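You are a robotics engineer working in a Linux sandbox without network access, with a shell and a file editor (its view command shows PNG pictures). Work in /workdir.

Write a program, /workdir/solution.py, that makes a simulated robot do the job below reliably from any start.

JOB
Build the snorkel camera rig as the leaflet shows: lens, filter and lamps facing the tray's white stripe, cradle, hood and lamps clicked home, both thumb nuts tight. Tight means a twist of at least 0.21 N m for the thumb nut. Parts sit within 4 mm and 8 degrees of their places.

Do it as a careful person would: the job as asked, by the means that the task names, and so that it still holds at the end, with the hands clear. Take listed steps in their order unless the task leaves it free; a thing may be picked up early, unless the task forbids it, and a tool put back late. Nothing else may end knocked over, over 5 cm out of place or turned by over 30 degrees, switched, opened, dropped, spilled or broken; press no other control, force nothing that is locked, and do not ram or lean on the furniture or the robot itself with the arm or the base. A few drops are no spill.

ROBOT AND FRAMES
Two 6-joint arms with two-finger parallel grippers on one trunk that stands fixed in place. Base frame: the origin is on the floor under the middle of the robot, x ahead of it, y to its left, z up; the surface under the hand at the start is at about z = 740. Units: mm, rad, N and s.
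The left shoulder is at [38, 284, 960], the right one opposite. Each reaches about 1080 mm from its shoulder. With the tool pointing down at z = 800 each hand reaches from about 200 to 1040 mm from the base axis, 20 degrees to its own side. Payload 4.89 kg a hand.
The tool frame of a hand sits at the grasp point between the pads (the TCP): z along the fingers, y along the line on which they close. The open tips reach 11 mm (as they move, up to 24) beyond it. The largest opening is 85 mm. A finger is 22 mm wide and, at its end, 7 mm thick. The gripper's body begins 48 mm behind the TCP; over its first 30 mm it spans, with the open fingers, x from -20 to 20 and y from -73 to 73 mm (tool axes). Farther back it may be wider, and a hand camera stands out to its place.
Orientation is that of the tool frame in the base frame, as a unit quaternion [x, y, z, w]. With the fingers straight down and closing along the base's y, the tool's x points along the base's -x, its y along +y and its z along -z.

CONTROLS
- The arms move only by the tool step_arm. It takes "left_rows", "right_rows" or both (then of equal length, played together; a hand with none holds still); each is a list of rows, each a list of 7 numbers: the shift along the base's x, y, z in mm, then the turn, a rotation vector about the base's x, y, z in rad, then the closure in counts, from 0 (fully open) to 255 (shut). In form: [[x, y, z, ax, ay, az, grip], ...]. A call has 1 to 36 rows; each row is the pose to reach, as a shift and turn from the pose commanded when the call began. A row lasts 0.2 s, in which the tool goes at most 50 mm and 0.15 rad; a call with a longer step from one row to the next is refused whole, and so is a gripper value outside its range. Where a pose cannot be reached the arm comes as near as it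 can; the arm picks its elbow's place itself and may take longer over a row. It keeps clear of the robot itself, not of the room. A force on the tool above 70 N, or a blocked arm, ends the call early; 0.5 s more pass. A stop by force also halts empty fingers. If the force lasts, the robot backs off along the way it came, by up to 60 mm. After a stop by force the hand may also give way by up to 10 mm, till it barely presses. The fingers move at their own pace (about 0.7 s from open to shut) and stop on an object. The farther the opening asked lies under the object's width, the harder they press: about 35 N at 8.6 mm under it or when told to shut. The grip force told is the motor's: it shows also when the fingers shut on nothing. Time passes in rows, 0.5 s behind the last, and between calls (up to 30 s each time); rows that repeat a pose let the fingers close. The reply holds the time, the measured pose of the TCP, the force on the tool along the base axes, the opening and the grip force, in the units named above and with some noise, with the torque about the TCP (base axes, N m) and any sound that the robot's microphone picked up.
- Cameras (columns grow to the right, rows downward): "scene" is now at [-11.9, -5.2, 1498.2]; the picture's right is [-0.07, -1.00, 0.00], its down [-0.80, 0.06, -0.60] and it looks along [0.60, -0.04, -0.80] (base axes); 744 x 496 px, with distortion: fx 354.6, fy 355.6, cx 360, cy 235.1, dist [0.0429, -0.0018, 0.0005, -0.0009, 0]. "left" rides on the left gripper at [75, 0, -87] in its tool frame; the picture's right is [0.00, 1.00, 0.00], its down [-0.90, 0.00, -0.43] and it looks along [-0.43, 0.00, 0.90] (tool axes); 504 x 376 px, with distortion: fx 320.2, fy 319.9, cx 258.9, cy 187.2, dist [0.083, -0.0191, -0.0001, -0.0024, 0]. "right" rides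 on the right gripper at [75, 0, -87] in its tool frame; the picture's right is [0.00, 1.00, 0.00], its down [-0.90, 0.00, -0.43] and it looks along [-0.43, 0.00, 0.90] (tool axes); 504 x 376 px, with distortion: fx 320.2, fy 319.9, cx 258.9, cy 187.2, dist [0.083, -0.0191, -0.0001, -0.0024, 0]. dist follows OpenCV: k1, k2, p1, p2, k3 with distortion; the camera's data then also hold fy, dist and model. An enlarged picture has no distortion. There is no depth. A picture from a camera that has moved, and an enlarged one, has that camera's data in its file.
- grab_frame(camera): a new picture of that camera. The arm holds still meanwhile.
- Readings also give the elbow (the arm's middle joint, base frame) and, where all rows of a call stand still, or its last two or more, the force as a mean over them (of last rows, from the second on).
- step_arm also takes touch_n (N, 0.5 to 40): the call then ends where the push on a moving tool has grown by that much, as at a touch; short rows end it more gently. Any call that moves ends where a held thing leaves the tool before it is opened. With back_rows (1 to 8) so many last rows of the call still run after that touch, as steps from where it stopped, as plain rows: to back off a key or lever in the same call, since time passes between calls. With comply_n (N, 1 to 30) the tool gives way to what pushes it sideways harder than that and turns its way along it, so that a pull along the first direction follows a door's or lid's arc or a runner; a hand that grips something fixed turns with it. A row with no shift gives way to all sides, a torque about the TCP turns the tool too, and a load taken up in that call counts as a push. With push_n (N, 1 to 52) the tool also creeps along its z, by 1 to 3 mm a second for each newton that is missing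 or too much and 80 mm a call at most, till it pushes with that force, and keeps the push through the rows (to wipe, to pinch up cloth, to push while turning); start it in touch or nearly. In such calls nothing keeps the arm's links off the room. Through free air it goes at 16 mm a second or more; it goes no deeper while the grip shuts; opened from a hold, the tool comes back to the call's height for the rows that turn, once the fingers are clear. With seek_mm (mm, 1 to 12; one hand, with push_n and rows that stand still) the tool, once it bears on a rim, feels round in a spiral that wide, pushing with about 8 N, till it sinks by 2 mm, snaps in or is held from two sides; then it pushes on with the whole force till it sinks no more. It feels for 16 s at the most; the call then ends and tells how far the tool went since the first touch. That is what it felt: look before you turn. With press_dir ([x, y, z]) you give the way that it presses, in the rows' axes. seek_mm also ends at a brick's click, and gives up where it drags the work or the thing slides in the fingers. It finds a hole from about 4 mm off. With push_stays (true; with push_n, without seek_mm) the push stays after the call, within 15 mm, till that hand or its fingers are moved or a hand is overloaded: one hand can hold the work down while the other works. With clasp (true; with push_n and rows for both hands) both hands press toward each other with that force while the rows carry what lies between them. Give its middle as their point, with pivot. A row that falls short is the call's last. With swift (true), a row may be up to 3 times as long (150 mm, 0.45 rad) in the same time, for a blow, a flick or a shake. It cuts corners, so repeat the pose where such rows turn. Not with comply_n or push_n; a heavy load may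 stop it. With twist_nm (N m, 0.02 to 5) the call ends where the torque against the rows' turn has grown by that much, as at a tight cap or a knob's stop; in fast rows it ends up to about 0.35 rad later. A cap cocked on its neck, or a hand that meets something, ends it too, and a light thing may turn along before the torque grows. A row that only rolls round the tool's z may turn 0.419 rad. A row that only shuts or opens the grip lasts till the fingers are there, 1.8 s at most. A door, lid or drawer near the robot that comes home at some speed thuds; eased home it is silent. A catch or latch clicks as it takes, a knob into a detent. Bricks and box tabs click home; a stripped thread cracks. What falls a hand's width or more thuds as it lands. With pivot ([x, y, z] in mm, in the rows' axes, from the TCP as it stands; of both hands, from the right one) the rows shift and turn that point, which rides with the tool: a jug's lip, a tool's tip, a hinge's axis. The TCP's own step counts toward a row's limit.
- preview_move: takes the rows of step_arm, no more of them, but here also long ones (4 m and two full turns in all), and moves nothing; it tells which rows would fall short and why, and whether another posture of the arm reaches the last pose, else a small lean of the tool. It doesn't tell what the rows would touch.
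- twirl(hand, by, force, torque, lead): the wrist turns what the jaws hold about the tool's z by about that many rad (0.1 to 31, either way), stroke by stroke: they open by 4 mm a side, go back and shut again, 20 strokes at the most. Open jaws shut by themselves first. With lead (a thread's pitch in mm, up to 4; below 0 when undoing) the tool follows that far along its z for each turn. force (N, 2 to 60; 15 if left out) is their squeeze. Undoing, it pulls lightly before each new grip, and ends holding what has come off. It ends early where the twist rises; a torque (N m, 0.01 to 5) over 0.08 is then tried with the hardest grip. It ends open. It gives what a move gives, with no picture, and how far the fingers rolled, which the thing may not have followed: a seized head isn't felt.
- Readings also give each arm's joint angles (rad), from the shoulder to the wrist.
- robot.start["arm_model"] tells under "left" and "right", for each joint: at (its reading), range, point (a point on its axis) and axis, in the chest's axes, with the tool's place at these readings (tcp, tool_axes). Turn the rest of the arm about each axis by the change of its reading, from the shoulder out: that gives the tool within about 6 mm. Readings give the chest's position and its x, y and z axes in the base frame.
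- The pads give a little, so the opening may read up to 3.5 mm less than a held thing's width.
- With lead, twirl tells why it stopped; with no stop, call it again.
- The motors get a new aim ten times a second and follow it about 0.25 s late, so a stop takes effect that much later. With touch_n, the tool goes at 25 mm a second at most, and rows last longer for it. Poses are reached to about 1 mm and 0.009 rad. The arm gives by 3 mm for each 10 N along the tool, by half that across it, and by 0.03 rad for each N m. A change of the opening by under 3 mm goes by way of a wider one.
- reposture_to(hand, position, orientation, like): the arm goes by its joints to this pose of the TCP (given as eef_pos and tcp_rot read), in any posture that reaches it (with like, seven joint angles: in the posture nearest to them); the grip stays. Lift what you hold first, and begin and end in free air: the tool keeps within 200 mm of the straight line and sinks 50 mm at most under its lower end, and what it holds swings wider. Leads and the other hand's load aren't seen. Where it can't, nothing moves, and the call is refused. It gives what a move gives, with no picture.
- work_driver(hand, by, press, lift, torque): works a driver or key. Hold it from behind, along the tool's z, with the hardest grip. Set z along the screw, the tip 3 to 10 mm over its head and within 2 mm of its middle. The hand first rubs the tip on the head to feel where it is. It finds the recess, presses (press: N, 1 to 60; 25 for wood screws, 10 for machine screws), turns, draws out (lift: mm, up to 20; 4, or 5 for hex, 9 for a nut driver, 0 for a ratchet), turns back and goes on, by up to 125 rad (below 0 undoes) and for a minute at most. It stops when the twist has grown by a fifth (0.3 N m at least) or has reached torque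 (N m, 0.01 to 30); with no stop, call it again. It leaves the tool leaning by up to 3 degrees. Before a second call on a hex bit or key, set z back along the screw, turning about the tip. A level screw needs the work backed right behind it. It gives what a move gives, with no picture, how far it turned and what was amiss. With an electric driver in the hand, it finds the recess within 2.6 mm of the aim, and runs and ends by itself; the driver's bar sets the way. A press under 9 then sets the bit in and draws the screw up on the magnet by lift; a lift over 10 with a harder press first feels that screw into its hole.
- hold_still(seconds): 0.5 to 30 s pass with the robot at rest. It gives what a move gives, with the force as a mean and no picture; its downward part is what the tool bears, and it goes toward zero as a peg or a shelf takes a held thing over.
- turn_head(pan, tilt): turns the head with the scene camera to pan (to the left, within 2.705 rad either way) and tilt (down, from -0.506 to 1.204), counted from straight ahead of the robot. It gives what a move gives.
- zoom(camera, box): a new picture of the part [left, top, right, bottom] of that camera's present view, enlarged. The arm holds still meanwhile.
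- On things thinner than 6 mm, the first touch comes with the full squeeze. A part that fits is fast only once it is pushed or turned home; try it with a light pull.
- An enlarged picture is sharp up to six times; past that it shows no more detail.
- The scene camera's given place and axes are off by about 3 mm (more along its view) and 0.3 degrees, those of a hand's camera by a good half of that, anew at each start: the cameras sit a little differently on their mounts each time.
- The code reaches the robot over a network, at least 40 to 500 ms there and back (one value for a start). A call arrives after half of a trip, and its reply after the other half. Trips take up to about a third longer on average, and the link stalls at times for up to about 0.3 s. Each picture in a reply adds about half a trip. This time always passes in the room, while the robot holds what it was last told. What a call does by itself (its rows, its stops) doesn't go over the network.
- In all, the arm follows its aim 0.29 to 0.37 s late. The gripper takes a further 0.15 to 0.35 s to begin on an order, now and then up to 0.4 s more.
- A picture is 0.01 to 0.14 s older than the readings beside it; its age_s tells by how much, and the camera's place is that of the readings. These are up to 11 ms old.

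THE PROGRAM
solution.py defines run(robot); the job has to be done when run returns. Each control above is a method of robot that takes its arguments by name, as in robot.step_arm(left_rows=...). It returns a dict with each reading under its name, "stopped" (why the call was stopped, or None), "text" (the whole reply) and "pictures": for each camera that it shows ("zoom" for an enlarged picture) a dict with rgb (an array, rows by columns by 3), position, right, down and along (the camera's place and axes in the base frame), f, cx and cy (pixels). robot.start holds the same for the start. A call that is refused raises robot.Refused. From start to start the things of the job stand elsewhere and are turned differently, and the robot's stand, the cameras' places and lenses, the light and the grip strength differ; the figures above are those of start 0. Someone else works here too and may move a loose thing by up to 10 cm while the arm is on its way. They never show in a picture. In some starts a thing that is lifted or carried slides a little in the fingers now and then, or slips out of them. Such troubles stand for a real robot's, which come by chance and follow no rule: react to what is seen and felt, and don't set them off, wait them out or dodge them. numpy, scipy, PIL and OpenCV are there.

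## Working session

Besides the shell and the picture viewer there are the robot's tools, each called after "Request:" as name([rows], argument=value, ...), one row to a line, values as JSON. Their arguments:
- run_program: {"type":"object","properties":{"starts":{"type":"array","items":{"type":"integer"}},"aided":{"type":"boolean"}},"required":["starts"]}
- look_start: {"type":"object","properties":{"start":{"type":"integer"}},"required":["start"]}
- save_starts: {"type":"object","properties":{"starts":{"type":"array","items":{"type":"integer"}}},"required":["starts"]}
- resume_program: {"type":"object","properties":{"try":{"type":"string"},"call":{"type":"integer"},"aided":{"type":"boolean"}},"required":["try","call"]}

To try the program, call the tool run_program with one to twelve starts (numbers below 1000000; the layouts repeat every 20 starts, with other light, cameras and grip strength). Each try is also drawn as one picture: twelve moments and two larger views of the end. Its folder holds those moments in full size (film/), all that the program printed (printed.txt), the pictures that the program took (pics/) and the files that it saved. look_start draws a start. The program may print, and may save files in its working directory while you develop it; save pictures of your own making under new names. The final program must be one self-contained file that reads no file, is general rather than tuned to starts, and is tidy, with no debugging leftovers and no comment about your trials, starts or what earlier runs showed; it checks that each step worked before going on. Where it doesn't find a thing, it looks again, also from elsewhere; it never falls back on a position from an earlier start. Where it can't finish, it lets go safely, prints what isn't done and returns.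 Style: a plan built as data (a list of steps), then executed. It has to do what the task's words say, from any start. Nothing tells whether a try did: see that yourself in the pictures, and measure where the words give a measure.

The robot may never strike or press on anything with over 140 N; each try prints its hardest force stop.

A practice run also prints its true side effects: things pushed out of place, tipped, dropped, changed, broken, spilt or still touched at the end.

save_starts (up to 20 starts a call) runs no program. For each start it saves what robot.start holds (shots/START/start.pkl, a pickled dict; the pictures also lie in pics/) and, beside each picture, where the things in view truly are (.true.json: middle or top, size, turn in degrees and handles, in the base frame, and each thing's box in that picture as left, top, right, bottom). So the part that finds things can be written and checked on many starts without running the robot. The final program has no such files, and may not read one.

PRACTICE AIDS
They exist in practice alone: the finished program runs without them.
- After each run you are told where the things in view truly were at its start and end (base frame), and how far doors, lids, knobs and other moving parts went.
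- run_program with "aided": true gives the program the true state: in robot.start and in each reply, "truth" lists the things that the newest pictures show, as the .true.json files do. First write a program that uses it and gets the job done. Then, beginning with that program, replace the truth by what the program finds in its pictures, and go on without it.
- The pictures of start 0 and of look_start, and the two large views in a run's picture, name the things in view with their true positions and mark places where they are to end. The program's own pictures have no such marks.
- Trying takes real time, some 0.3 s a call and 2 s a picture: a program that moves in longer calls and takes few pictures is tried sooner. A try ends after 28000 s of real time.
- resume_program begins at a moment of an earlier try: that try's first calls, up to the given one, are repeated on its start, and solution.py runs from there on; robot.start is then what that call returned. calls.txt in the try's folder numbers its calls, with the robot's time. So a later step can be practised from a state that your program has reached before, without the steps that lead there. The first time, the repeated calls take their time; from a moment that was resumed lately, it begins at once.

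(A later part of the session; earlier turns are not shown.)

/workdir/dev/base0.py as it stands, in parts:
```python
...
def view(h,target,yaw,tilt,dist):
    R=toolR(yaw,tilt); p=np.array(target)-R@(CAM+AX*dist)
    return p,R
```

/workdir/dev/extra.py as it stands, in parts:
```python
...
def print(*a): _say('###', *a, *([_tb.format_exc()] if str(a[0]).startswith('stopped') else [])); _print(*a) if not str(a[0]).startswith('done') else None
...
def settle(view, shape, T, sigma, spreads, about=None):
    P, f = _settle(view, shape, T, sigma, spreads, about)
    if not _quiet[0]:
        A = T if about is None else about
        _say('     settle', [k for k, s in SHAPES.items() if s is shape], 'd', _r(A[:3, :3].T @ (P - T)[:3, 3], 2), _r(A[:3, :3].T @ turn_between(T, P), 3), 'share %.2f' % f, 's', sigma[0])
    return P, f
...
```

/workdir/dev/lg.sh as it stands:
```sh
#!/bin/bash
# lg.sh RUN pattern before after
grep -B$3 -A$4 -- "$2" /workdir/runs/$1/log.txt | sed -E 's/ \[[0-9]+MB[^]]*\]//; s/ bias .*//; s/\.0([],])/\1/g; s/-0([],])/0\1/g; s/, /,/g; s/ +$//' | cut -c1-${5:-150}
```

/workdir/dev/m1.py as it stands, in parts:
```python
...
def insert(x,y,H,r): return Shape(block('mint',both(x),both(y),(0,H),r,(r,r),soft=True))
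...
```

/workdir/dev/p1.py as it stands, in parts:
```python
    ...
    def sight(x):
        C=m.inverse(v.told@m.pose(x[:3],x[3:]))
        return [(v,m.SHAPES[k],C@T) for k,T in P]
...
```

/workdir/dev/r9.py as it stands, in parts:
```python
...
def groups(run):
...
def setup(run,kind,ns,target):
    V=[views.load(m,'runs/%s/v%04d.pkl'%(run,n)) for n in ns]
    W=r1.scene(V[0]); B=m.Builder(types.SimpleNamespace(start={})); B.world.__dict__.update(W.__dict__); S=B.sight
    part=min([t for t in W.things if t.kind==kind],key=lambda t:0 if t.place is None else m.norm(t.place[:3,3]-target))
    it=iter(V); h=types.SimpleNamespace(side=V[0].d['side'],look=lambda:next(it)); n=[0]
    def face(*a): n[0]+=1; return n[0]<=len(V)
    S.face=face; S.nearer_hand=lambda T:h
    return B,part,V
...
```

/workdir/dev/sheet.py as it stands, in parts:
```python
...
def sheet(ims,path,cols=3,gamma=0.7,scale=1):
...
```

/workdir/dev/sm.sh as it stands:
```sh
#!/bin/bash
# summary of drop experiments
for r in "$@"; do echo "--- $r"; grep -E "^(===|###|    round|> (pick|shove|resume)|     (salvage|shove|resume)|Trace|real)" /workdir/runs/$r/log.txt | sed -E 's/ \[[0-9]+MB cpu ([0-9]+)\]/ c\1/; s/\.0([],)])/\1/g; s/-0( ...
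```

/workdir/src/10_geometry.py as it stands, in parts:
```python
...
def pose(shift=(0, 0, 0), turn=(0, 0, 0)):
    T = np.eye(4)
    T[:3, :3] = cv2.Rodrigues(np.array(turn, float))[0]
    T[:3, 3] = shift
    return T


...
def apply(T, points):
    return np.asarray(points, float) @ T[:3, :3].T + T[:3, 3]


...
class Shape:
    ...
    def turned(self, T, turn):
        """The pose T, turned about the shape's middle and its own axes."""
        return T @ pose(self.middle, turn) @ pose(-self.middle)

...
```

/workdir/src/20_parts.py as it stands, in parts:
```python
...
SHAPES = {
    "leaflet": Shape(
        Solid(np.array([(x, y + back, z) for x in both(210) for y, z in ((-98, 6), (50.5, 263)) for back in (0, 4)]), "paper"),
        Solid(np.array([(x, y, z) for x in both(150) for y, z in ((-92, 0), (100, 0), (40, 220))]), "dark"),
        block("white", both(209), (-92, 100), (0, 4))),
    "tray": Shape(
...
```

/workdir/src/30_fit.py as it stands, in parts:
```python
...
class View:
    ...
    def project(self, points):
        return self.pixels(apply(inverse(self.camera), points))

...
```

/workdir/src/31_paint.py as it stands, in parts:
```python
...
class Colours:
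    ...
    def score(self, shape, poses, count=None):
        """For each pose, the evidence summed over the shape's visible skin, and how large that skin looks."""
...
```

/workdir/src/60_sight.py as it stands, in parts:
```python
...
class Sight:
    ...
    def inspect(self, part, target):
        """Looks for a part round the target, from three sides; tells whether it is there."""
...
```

Request:
run_program(starts=[0,3,5,6], aided=true)

```text
start 0: the program ran to its end; ended at 513 s after 205 calls; force stops 0; side effects: none; picture: runs/027_start0/film.png
truly, at the start (base frame, mm): camera tray middle [569.0, 10.0, 822.0], turned -90.0 degrees; snorkel camera middle [882.0, 264.0, 761.0], turned -18.0 degrees; anti-fog insert middle [663.0, 387.0, 766.0], turned -107.0 degrees; dive filter middle [626.0, 398.0, 775.0], turned -107.0 degrees; bridge bar middle [691.0, -87.0, 745.0], turned -88.0 degrees; trim weight middle [416.0, -406.0, 746.0], turned -162.0 degrees; hand grip middle [772.0, -408.0, 776.0], turned 144.0 degrees; foam float middle [484.0, -263.0, 754.0], turned -165.0 degrees; trim weight middle [359.0, -12.0, 746.0], turned 68.0 degrees; hand grip middle [546.0, -232.0, 776.0], turned -2.0 degrees; foam float middle [696.0, -317.0, 754.0], turned 93.0 degrees; housing cradle middle [621.0, 223.0, 752.0], turned -148.0 degrees; housing hood middle [435.0, 108.0, 771.0], turned -44.0 degrees; thumb nut middle [461.0, -189.0, 747.0], turned -73.0 degrees; dive lamp middle [751.0, -238.0, 761.0], turned 163.0 degrees; thumb nut middle [613.0, -257.0, 747.0], turned 23.0 degrees
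truly, at the end (base frame, mm): camera tray middle [569.0, 10.0, 822.0], turned -90.0 degrees; snorkel camera middle [882.0, 264.0, 761.0], turned -18.0 degrees; anti-fog insert middle [662.0, 387.0, 766.0], turned -108.0 degrees; dive filter middle [625.0, 399.0, 775.0], turned 72.0 degrees; bridge bar middle [627.0, 9.0, 745.0], turned -91.0 degrees; trim weight middle [416.0, -406.0, 746.0], turned -162.0 degrees; hand grip middle [772.0, -408.0, 776.0], turned 144.0 degrees; foam float middle [484.0, -263.0, 754.0], turned -165.0 degrees; trim weight middle [359.0, -12.0, 746.0], turned 68.0 degrees; hand grip middle [546.0, -232.0, 776.0], turned -2.0 degrees; foam float middle [696.0, -317.0, 754.0], turned 93.0 degrees; housing cradle middle [621.0, 223.0, 752.0], turned -148.0 degrees; thumb nut middle [461.0, -189.0, 747.0], turned -73.0 degrees; dive lamp middle [751.0, -238.0, 761.0], turned 163.0 degrees; thumb nut middle [613.0, -257.0, 747.0], turned 23.0 degrees; dive lamp middle [753.0, 236.0, 761.0], turned 70.0 degrees
hood LOST
filter NO WAY
bar NO WAY

start 3: the program ran to its end; ended at 308 s after 159 calls; force stops 0; side effects: rig filter on the floor; rig cradle is still touched; picture: runs/027_start3/film.png
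truly, at the start (base frame, mm): camera tray middle [651.0, -140.0, 822.0], turned 10.0 degrees; snorkel camera middle [705.0, 13.0, 761.0], turned -88.0 degrees; anti-fog insert middle [738.0, 220.0, 766.0], turned -67.0 degrees; dive filter middle [703.0, 205.0, 775.0], turned -67.0 degrees; bridge bar middle [430.0, 24.0, 745.0], turned -96.0 degrees; trim weight middle [653.0, -341.0, 746.0], turned -87.0 degrees; hand grip middle [587.0, -317.0, 776.0], turned -112.0 degrees; foam float middle [811.0, -364.0, 754.0], turned 137.0 degrees; trim weight middle [727.0, -410.0, 746.0], turned 172.0 degrees; hand grip middle [837.0, -439.0, 776.0], turned 103.0 degrees; foam float middle [777.0, 8.0, 754.0], turned 170.0 degrees; housing cradle middle [531.0, -10.0, 752.0], turned -154.0 degrees; housing hood middle [453.0, 347.0, 771.0], turned 169.0 degrees; thumb nut middle [686.0, -261.0, 747.0], turned 34.0 degrees; dive lamp middle [594.0, -414.0, 761.0], turned 97.0 degrees; thumb nut middle [417.0, -340.0, 747.0], turned 5.0 degrees
truly, at the end (base frame, mm): camera tray middle [651.0, -140.0, 822.0], turned 10.0 degrees; snorkel camera middle [705.0, 13.0, 761.0], turned -88.0 degrees; anti-fog insert middle [738.0, 221.0, 766.0], turned -66.0 degrees; dive filter middle [-577.0, 793.0, 19.0], turned -155.0 degrees; bridge bar middle [430.0, 24.0, 745.0], turned -96.0 degrees; trim weight middle [653.0, -341.0, 746.0], turned -87.0 degrees; hand grip middle [587.0, -317.0, 776.0], turned -112.0 degrees; foam float middle [811.0, -364.0, 754.0], turned 137.0 degrees; trim weight middle [727.0, -410.0, 746.0], turned 172.0 degrees; hand grip middle [837.0, -439.0, 776.0], turned 103.0 degrees; foam float middle [777.0, 8.0, 754.0], turned 170.0 degrees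; housing cradle middle [532.0, -9.0, 1082.0], turned -154.0 degrees; housing hood middle [454.0, 347.0, 771.0], turned 168.0 degrees; thumb nut middle [686.0, -261.0, 747.0], turned 34.0 degrees; dive lamp middle [594.0, -414.0, 761.0], turned 97.0 degrees; thumb nut middle [417.0, -340.0, 747.0], turned 5.0 degrees
filter TOO MANY
cradle EXC Trouble('the left hand has no free way')
insert EXC Trouble('the left hand has no free way')

start 5: the program ran to its end; ended at 770 s after 308 calls; force stops 0; side effects: none; picture: runs/027_start5/film.png
truly, at the start (base frame, mm): camera tray middle [589.0, -29.0, 822.0], turned 165.0 degrees; snorkel camera middle [836.0, 155.0, 761.0], turned 130.0 degrees; anti-fog insert middle [742.0, 268.0, 766.0], turned -120.0 degrees; dive filter middle [709.0, 287.0, 775.0], turned -120.0 degrees; bridge bar middle [800.0, -98.0, 745.0], turned 93.0 degrees; trim weight middle [705.0, -547.0, 746.0], turned 7.0 degrees; hand grip middle [772.0, -499.0, 776.0], turned -30.0 degrees; foam float middle [892.0, -270.0, 754.0], turned -169.0 degrees; trim weight middle [910.0, -402.0, 746.0], turned 129.0 degrees; hand grip middle [657.0, -158.0, 776.0], turned -7.0 degrees; foam float middle [790.0, -314.0, 754.0], turned 119.0 degrees; housing cradle middle [552.0, 142.0, 752.0], turned 134.0 degrees; housing hood middle [598.0, 389.0, 771.0], turned -42.0 degrees; thumb nut middle [727.0, -211.0, 747.0], turned 70.0 degrees; dive lamp middle [571.0, -236.0, 761.0], turned 120.0 degrees; thumb nut middle [660.0, -290.0, 747.0], turned 93.0 degrees
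truly, at the end (base frame, mm): camera tray middle [589.0, -29.0, 822.0], turned 165.0 degrees; snorkel camera middle [439.0, -240.0, 761.0], turned 90.0 degrees; anti-fog insert middle [742.0, 267.0, 766.0], turned -121.0 degrees; dive filter middle [709.0, 288.0, 775.0], turned 59.0 degrees; bridge bar middle [800.0, -98.0, 745.0], turned 93.0 degrees; trim weight middle [705.0, -547.0, 746.0], turned 7.0 degrees; hand grip middle [772.0, -499.0, 776.0], turned -30.0 degrees; foam float middle [892.0, -270.0, 754.0], turned -169.0 degrees; trim weight middle [910.0, -402.0, 746.0], turned 129.0 degrees; hand grip middle [657.0, -158.0, 776.0], turned -7.0 degrees; foam float middle [790.0, -314.0, 754.0], turned 119.0 degrees; housing cradle middle [607.0, 37.0, 752.0], turned 164.0 degrees; housing hood middle [598.0, 389.0, 771.0], turned -42.0 degrees; thumb nut middle [727.0, -211.0, 747.0], turned 70.0 degrees; dive lamp middle [571.0, -236.0, 761.0], turned 120.0 degrees; thumb nut middle [503.0, 150.0, 747.0], turned 3.0 degrees
cradle NO WAY
nut ok after 1
camera ok after 2
filter NO WAY

start 6: the program ran to its end; ended at 616 s after 243 calls; force stops 0; side effects: none; picture: runs/027_start6/film.png
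truly, at the start (base frame, mm): camera tray middle [669.0, 10.0, 822.0], turned -90.0 degrees; snorkel camera middle [477.0, 14.0, 761.0], turned -169.0 degrees; anti-fog insert middle [753.0, 374.0, 766.0], turned -91.0 degrees; dive filter middle [714.0, 375.0, 775.0], turned -91.0 degrees; bridge bar middle [842.0, 91.0, 745.0], turned -91.0 degrees; trim weight middle [575.0, -75.0, 746.0], turned -116.0 degrees; hand grip middle [773.0, -27.0, 776.0], turned -81.0 degrees; foam float middle [446.0, -69.0, 754.0], turned 68.0 degrees; trim weight middle [736.0, -385.0, 746.0], turned 38.0 degrees; hand grip middle [732.0, -176.0, 776.0], turned -164.0 degrees; foam float middle [903.0, -306.0, 754.0], turned 22.0 degrees; housing cradle middle [451.0, 217.0, 752.0], turned -30.0 degrees; housing hood middle [926.0, 298.0, 771.0], turned -142.0 degrees; thumb nut middle [734.0, -242.0, 747.0], turned 147.0 degrees; dive lamp middle [942.0, -424.0, 761.0], turned -6.0 degrees; thumb nut middle [615.0, -312.0, 747.0], turned 38.0 degrees
truly, at the end (base frame, mm): 
insert ok after 2
float ok after 1
hood EXC AssertionError()
filter NO WAY
```

```bash
cd /workdir; dev/sm.sh 027_start0 027_start3 027_start5 027_start6
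```

```text
--- 027_start0
=== drop hood (0.9,0)
> pick hood c28 left tilt 0 effort 0.5 w 47.4
    round [553,-139,755] False [([411,595,1048],-1,10)]
    round [562,153,755] False [([273,689,767],17,142)]
    round [462,321,760] False [([273,689,767],17,142)]
    round [803,136,755] False [([273,689,767],17,142)]
    round [885,-616,755] False [([273,689,767],17,142)]
    round [524,-35,755] False [([273,689,767],17,142)]
    round [685,45,755] False [([273,689,767],17,142)]
### trouble no hood is to be seen
=== hood LOST
=== drop filter (0.3,0)
> pick filter c73 left tilt 0 effort 0.9 w 3.0
    round [475,115,770] True [475.3,122.4,759.9] up [1,0,0] x [0,0,1] UPSET [([476,123,759],-66,90)]
> pick filter c85 left tilt 45 effort 2.4 w 3.1
     salvage True
    round [623,399,776] True [623.2,399.6,777.7] up [0.01,0.09,-1] x [-0.29,-0.96,0.01] UPSET [([625,399,775],72,3)]
     salvage False
     salvage False
> shove filter c95
     shove False
     salvage False
> shove filter c97
     shove False
=== filter NO WAY
=== drop bar 2.5
> pick bar c99 right tilt 0 effort 1.8 w 28.0
    round [627,8,745] True [627.1,9,745.4] up [0,0,1] x [-0.01,-1,0] home [([627,9,745],-91,0)]
     salvage False
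     salvage False
> shove bar c118
     shove False
     salvage False
> shove bar c140
     shove False
=== bar NO WAY
--- 027_start3
=== drop filter (0.3,0)
> pick filter c25 left tilt 0 effort 0.9 w 3.0
    round [544,314,770] True [540.2,324.3,760.7] up [1,0,0] x [0,0,1] UPSET [([540,324,759],-77,90)]
     salvage False
> pick filter c38 left tilt 30 effort 4.3 w 3.1
### trouble the filter has moved
    round [540,323,761] True [540,324.2,760.7] up [1,0,0] x [0,0,1] UPSET [([540,324,759],-77,90)]
> pick filter c48 left tilt -30 effort 4.5 w 3.1
### trouble the stand is not where it was
### trouble the stand is not where it was
### trouble the stand is not where it was
### trouble the stand is not where it was
### trouble the stand is not where it was
### trouble the stand is not where it was
### trouble the stand is not where it was
=== filter TOO MANY
=== drop cradle [(0,1,0),(2,0,0)]
> pick cradle c80 left tilt 45 effort 1.2 w 48.6
Traceback (most recent call last):
=== cradle EXC Trouble('the left hand has no free way')
=== drop insert (0.5,0)
> pick insert c82 left tilt 0 effort 0.7 w 31.2
Traceback (most recent call last):
=== insert EXC Trouble('the left hand has no free way')
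--- 027_start5
=== drop cradle 2.5
> pick cradle c29 left tilt 0 effort 1.0 w 39.6
    round [608,36,753] True [607.2,36.9,753.1] up [0,0,1] x [-0.96,0.27,0] home [([607,37,752],164,0)]
     salvage False
     salvage False
> shove cradle c42
     shove False
     salvage False
> shove cradle c51
     shove False
=== cradle NO WAY
=== drop nut [(1,0,0)]
> pick nut c75 right tilt -30 effort 1.4 w 29.9
     salvage True
    round [510,150,756] True [502.5,150.1,756.1] up [0.99,-0.16,0] x [-0.11,-0.11,0.99] UPSET [([727,-211,747],70,0),([503,150,754],-135,90)]
> pick nut c101 right tilt -30 effort 1.8 w 29.9
     salvage True
    round [500,150,748] True [502.4,149.8,748.1] up [0,0,1] x [-0.47,-0.88,0] home [([727,-211,747],70,0),([503,150,747],3,0)]
=== nut ok after 1
=== drop camera [(1,0,0),(2,0,0)]
> pick camera c115 left tilt -30 effort 1.1 w 58.4
     salvage True
    round [440,270,757] True [440.9,270.8,756.5] up [0,1,0] x [-0.01,1,0] UPSET [([589,-29,822],165,0),([441,271,755],91,90)]
> pick camera c124 right tilt -30 effort 1.7 w 58.8
     salvage True
    round [456,-244,756] True [439.7,-239.1,762.5] up [0,0,-1] x [1,-0.01,0] UPSET [([589,-29,822],165,0),([440,-239,761],0,180)]
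> pick camera c143 left tilt -30 effort 1.6 w 30.9
     salvage True
    round [440,270,770] True [437.1,269.3,770.5] up [-1,0,0] x [0,0,-1] UPSET [([589,-29,822],165,0),([438,269,769],-6,90)]
> pick camera c157 right tilt -30 effort 1.9 w 30.9
     salvage True
    round [440,-240,762] True [439.1,-240,762.5] up [0,0,1] x [0,1,0] home [([589,-29,822],165,0),([439,-240,761],90,0)]
=== camera ok after 2
=== drop filter (0.6,0)
> pick filter c166 left tilt 0 effort 0.9 w 3.0
    round [465,-101,756] True [472.6,-103.6,742.6] up [0,-1,0] x [0.98,-0.2,0] UPSET [([473,-103,742],169,90)]
> pick filter c185 right tilt 0 effort 1.1 w 39.0
     salvage True
    round [410,120,743] True [410.1,118.7,742.6] up [0,-1,0] x [0.71,-0.7,0] UPSET [([410,119,742],135,90)]
> pick filter c195 left tilt 60 effort 2.9 w 39.0
     salvage True
    round [708,288,776] True [707.5,288.2,779.1] up [0.02,0.07,-1] x [-0.49,-0.87,0.02] UPSET [([709,288,775],59,1)]
     salvage False
     salvage False
> shove filter c207
     shove False
     salvage False
> shove filter c209
     shove False
=== filter NO WAY
--- 027_start6
=== drop insert (0.5,0)
> pick insert c25 left tilt 0 effort 1.2 w 31.2
    round [590,73,760] True [601.4,74.7,744.3] up [1,0,0] x [0,0,1] UPSET [([602,75,744],-12,90)]
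> pick insert c40 right tilt -30 effort 1.5 w 31.2
### trouble the insert has moved
    round [601,75,744] True [543.8,127.6,744.3] up [1,0,0] x [0,0,1] UPSET [([544,128,744],178,90)]
> pick insert c52 right tilt -30 effort 1.5 w 31.2
     salvage True
    round [440,-210,760] True [441.3,-210,760.4] up [0,0,1] x [1,0.02,0] home [([441,-211,760],180,0)]
=== insert ok after 2
=== drop float [(1,0,0)]
> pick float c74 right tilt -30 effort 1.2 w 52.0
     salvage True
    round [480,-90,755] True [472.2,-87.9,766.3] up [-0.16,-0.99,0] x [-0.71,-0.69,-0.16] UPSET [([472,-88,765],44,90),([903,-306,754],22,0)]
> pick float c106 right tilt -30 effort 1.7 w 51.8
     salvage True
    round [560,-210,754] True [559.2,-209.6,754.3] up [0,0,1] x [1,-0.07,0] home []
=== float ok after 1
=== drop hood [(0,1,0),(1,0,0)]
     salvage False
Traceback (most recent call last):
=== hood EXC AssertionError()
=== drop filter (0,0)
> pick filter c120 left tilt 0 effort 0.5 w 3.0
    round [422,97,755] True [431.8,101.3,741.9] up [0,1,0] x [-0.56,0.83,0] UPSET []
> pick filter c135 left tilt 30 effort 2.0 w 39.0
     salvage True
    round [712,374,775] True [713.7,374.2,775.2] up [0.01,-0.12,0.99] x [-0.04,-1,0.01] UPSET []
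> pick filter c145 left tilt -8 effort 1.4 w 39.0
     salvage True
    round [710,373,775] True [709.9,373.4,776.5] up [0.01,-0.03,-1] x [-0.02,-1,0.01] UPSET []
     salvage False
     salvage False
> shove filter c156
     shove False
     salvage False
> shove filter c157
     shove False
=== filter NO WAY
```

```bash
cd /workdir && dev/lg.sh 027_start3 "trouble the filter has moved" 6 0 170; dev/lg.sh 027_start3 "> pick filter.*tilt -30" 0 36 170 | grep -v "^    \[("; grep -n -A25 "=== filter TOO" runs/027_start3/log.txt | cut -c1-170; grep -B8 "=== filter TOO" runs/027_start3/log.txt | cut -c1-170
```

```text
> salvage filter
> pick filter left tilt 30 effort 4.3 w 3.1
  51 117s l n6 [534.4,346.2,860.8] F [0,0,0] w 8.2
> confirm left filter
  52 look confirm
     settle ['filter'] d [-0.02,-0.95,0] [0,0,0.011] share 0.73 s 1.0
### trouble the filter has moved
> pick filter left tilt -30 effort 4.5 w 3.1
  68 154s l n18 [537,331.2,871.5] F [0,0,0] w 9.3
  69 156s l n6 [534.4,347.3,860] F [-1,1,0] w 9.3
> confirm left filter
  70 look confirm
     settle ['filter'] d [-0.08,-0.17,0] [0,0,-0.004] share 0.75 s 1.0
  71 157s l n2 [535.7,347.3,860.1] F [0,0,0] w 9.3
  72 160s l n5 [534.2,346.5,811.7] F [0,-1,0] w 9.3  {'touch_n': 7}
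> confirm left filter
  73 look confirm
     settle ['filter'] d [0.05,0.01,0] [0,0,0.002] share 0.78 s 1.0
  74 162s l n4 [534.5,346.8,776.7] F [-1,0,0] w 9.3  {'touch_n': 7} TOUCH
  75 163s l n1 [534.6,346.9,776.6] F [0,1,3] w 9.3
  76 164s l n1 [534.6,346.3,776.3] F [0,0,3] w 3.2
> put_away left
> set_down left
  77 166s l n5 [533.7,345.9,864.9] F [1,-1,1] w 3.2 filter@[-25.13,446.63,108.08]
  78 168s l n3 [535.2,346,940.8] F [0,0,-1] w 3.2 filter@[-23.64,446.46,183.98]
  79 172s l n18 [640.4,261.1,940.8] F [0,0,0] w 3.2 filter@[71.16,403.47,147.38]
  80 174s l n10 [695,218.4,940.6] F [-1,1,0] w 3.2 filter@[112.08,327.77,148.42]
  81 176s l n3 [695.5,218.9,876.6] F [0,1,0] w 3.2 filter@[112.67,328.2,84.41]
> measure_hold left
  82 look measure_hold
     settle ['filter'] d [0.26,-0.75,-0.31] [-0.001,0.013,-0.01] share 0.79 s 5
     settle ['filter'] d [3.01,3.79,-0.17] [-0.002,0.012,0.053] share 0.31 s 5
     settle ['filter'] d [4.12,-5.16,0.18] [0,-0.013,-0.091] share 0.58 s 5
     settle ['filter'] d [-0.04,-0.07,0.02] [-0.002,-0.001,-0.001] share 0.80 s 0.4
> locate left stand
  83 look locate
### trouble the stand is not where it was
> recover
  84 178s l n2 [695.7,218.8,886.1] F [1,0,-1] w 3.2 filter@[112.86,328.03,93.89]
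> survey
  85 182s l n18 [400.5,600.6,1079.3] F [0,0,0] w 3.2 filter@[-75.91,766.4,299.06]
> put_away left
> set_down left
238:=== filter TOO MANY
239-=== drop cradle [(0, 1, 0), (2, 0, 0)]
240-> study cradle [345MB cpu 76]
241-  143 274s l n18 [401.8, 601.6, 1079.6] F [-0.0, -2.0, -0.0] w 3.2 filter@[-69.17, 766.68, 299.11]   
242-  144 278s r n16 [557.0, -65.4, 862.1] F [0.0, 0.0, 0.0] w 85.0    
243-> locate right cradle [345MB cpu 76]
244-  145 look locate bias [-0.4, -0.5, 0.6]
245-     settle ['cradle'] d [-0.01, -0.02, 0.0] [0.0, 0.0, 0.001] share 0.62 s 1.0
246-    at [531.6, -10.8, 741.2, -153.8]
247-> salvage cradle [345MB cpu 78]
248-> pick cradle [345MB cpu 80] left tilt 45 effort 1.2 w 48.6
249-  146 286s r n16 [399.9, -597.1, 1078.5] F [1.0, -0.0, 1.0] w 85.0    
250-  147 290s l n16 [538.9, -7.3, 847.4] F [1.0, -1.0, -0.0] w 64.3 filter@[-85.74, 150.51, 50.25]   {'heard': 'thud, thud, thud, thud'}
251-> locate left cradle [345MB cpu 80]
252-  148 look locate bias [0.6, 0.6, 0.2]
253-     settle ['cradle'] d [-0.01, 0.01, 0.0] [0.0, 0.0, -0.0] share 0.70 s 1.0
254-    at [532.0, -10.0, 741.2, -154.1]
255-  149 292s l n2 [541.3, -4.8, 847.6] F [1.0, 0.0, 0.0] w 64.3 filter@[-82.89, 152.41, 50.44]   
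256-  150 295s l n6 [539.6, -3.7, 788.2] F [1.0, -0.0, -0.0] w 64.3 filter@[-84.51, 153.82, -8.96] {'touch_n': 7}  
257-> confirm left cradle [345MB cpu 81]
258-  151 look confirm bias [0.1, 0.4, -0.0]
259-     settle ['cradle'] d [0.38, 0.04, 0.0] [0.0, 0.0, 0.0] share 0.80 s 1.0
260-  152 297s l n3 [539.5, -3.9, 762.8] F [0.0, -0.0, -0.0] w 64.3 filter@[-85.05, 153.85, -34.39] {'touch_n': 7}  
261-  153 298s l n1 [539.5, -4.9, 762.8] F [-0.0, 0.0, -0.0] w 64.3 filter@[-84.73, 152.78, -34.39]   
262-  154 300s l n1 [539.5, -4.8, 762.9] F [0.0, -0.0, -0.0] w 48.5 filter@[-84.71, 152.88, -34.29]   
263-> put_away left [345MB cpu 81]
  141 look measure_hold bias [0.5, 0.4, -0.1]
     settle ['filter'] d [1.01, -0.7, 0.75] [-0.0, -0.011, 0.01] share 0.74 s 5
     settle ['filter'] d [-1.03, -0.88, 0.78] [-0.011, 0.0, -0.033] share 0.31 s 5
     settle ['filter'] d [-1.37, 0.97, 0.68] [-0.002, 0.001, -0.07] share 0.53 s 5
     settle ['filter'] d [-0.12, -0.14, 0.57] [-0.002, -0.004, -0.001] share 0.75 s 0.4
> locate left stand [345MB cpu 75]
  142 look locate bias [0.6, 0.7, -0.0]
### trouble the stand is not where it was
=== filter TOO MANY
```

```bash
cd /workdir && export OMP_NUM_THREADS=1 OPENBLAS_NUM_THREADS=1 && cat > /tmp/t1.py <<'EOF'
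import sys; sys.path.insert(0,'/workdir/dev')
import r9,numpy as np,data,sheet
m=r9.m; ap=m.any_pose; ims=[]
def any2(seen,kind,level,g):
    T=ap(seen,kind,level,g); sh=m.SHAPES[kind]; o=[]
    for P in (T,sh.turned(T,np.pi*m.X)):
        P,share=m.settle([c.view for c in seen],sh,P,(4,4,4,.15,.15,.15),(3,2,1.2,.7),m.pose(m.apply(P,sh.middle))); sc,ar=np.sum([c.score(sh,P[None]) for c in seen],(0,2))
        o.append('share %.2f col %.2f merit %.0f up %.1f'%(share,sc/ar,(sc+ar)*share,P[2,2]))
    print('   ',o)
    for c in seen:
        uv=c.view.project(m.apply(T,sh.middle)).round().astype(int).clip(60,(444,316)); ims.append(np.kron(c.view.rgb[uv[1]-60:uv[1]+60,uv[0]-60:uv[0]+60],np.ones((2,2,1))).astype(np.uint8))
    return T
m.any_pose=any2
for run in '026_start3 027_start0 027_start3 027_start5 027_start6'.split():
    for kind,ns,target in r9.groups(run):
        if kind=='filter' and (run,ns[0]>55)!=('027_start3',True):
            B,part,V=r9.setup(run,kind,ns,target); print(run,ns); B.sight.inspect(part,target)
sheet.sheet(ims[:24],'pics/a.png',6,1)
EOF
python /tmp/t1.py
```

```text
026_start3 [124, 126, 128]
    ['share 0.76 col 1.10 merit 196255 up 0.0', 'share 0.48 col 1.21 merit 123686 up -0.0']
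027_start0 [144, 146, 148]
    ['share 0.68 col 1.93 merit 59913 up 0.0', 'share 0.58 col 1.95 merit 50675 up -0.0']
027_start0 [170, 172, 174]
    ['share 0.57 col 1.93 merit 61943 up -1.0', 'share 0.65 col 1.98 merit 86392 up 1.0']
027_start3 [46, 48, 50]
    ['share 0.60 col 1.90 merit 51530 up 0.0', 'share 0.54 col 1.91 merit 46049 up -0.0']
027_start5 [252, 254, 256]
    ['share 0.74 col 1.61 merit 227296 up 0.0', 'share 0.45 col 1.65 merit 143032 up -0.1']
027_start5 [277, 279, 281]
    ['share 0.80 col 1.70 merit 301105 up 0.0', 'share 0.53 col 1.77 merit 203810 up 0.0']
027_start5 [303, 305, 307]
    ['share 0.59 col 1.94 merit 97288 up -1.0', 'share 0.66 col 1.97 merit 69968 up 1.0']
027_start6 [187, 189, 191]
    ['share 0.78 col 1.67 merit 251551 up 0.0', 'share 0.51 col 1.80 merit 170768 up -0.0']
027_start6 [214, 216, 218]
    ['share 0.73 col 2.00 merit 77651 up 1.0', 'share 0.61 col 1.99 merit 70116 up -1.0']
027_start6 [238, 240, 242]
    ['share 0.68 col 1.96 merit 57180 up -1.0', 'share 0.73 col 2.00 merit 54760 up 1.0']
```

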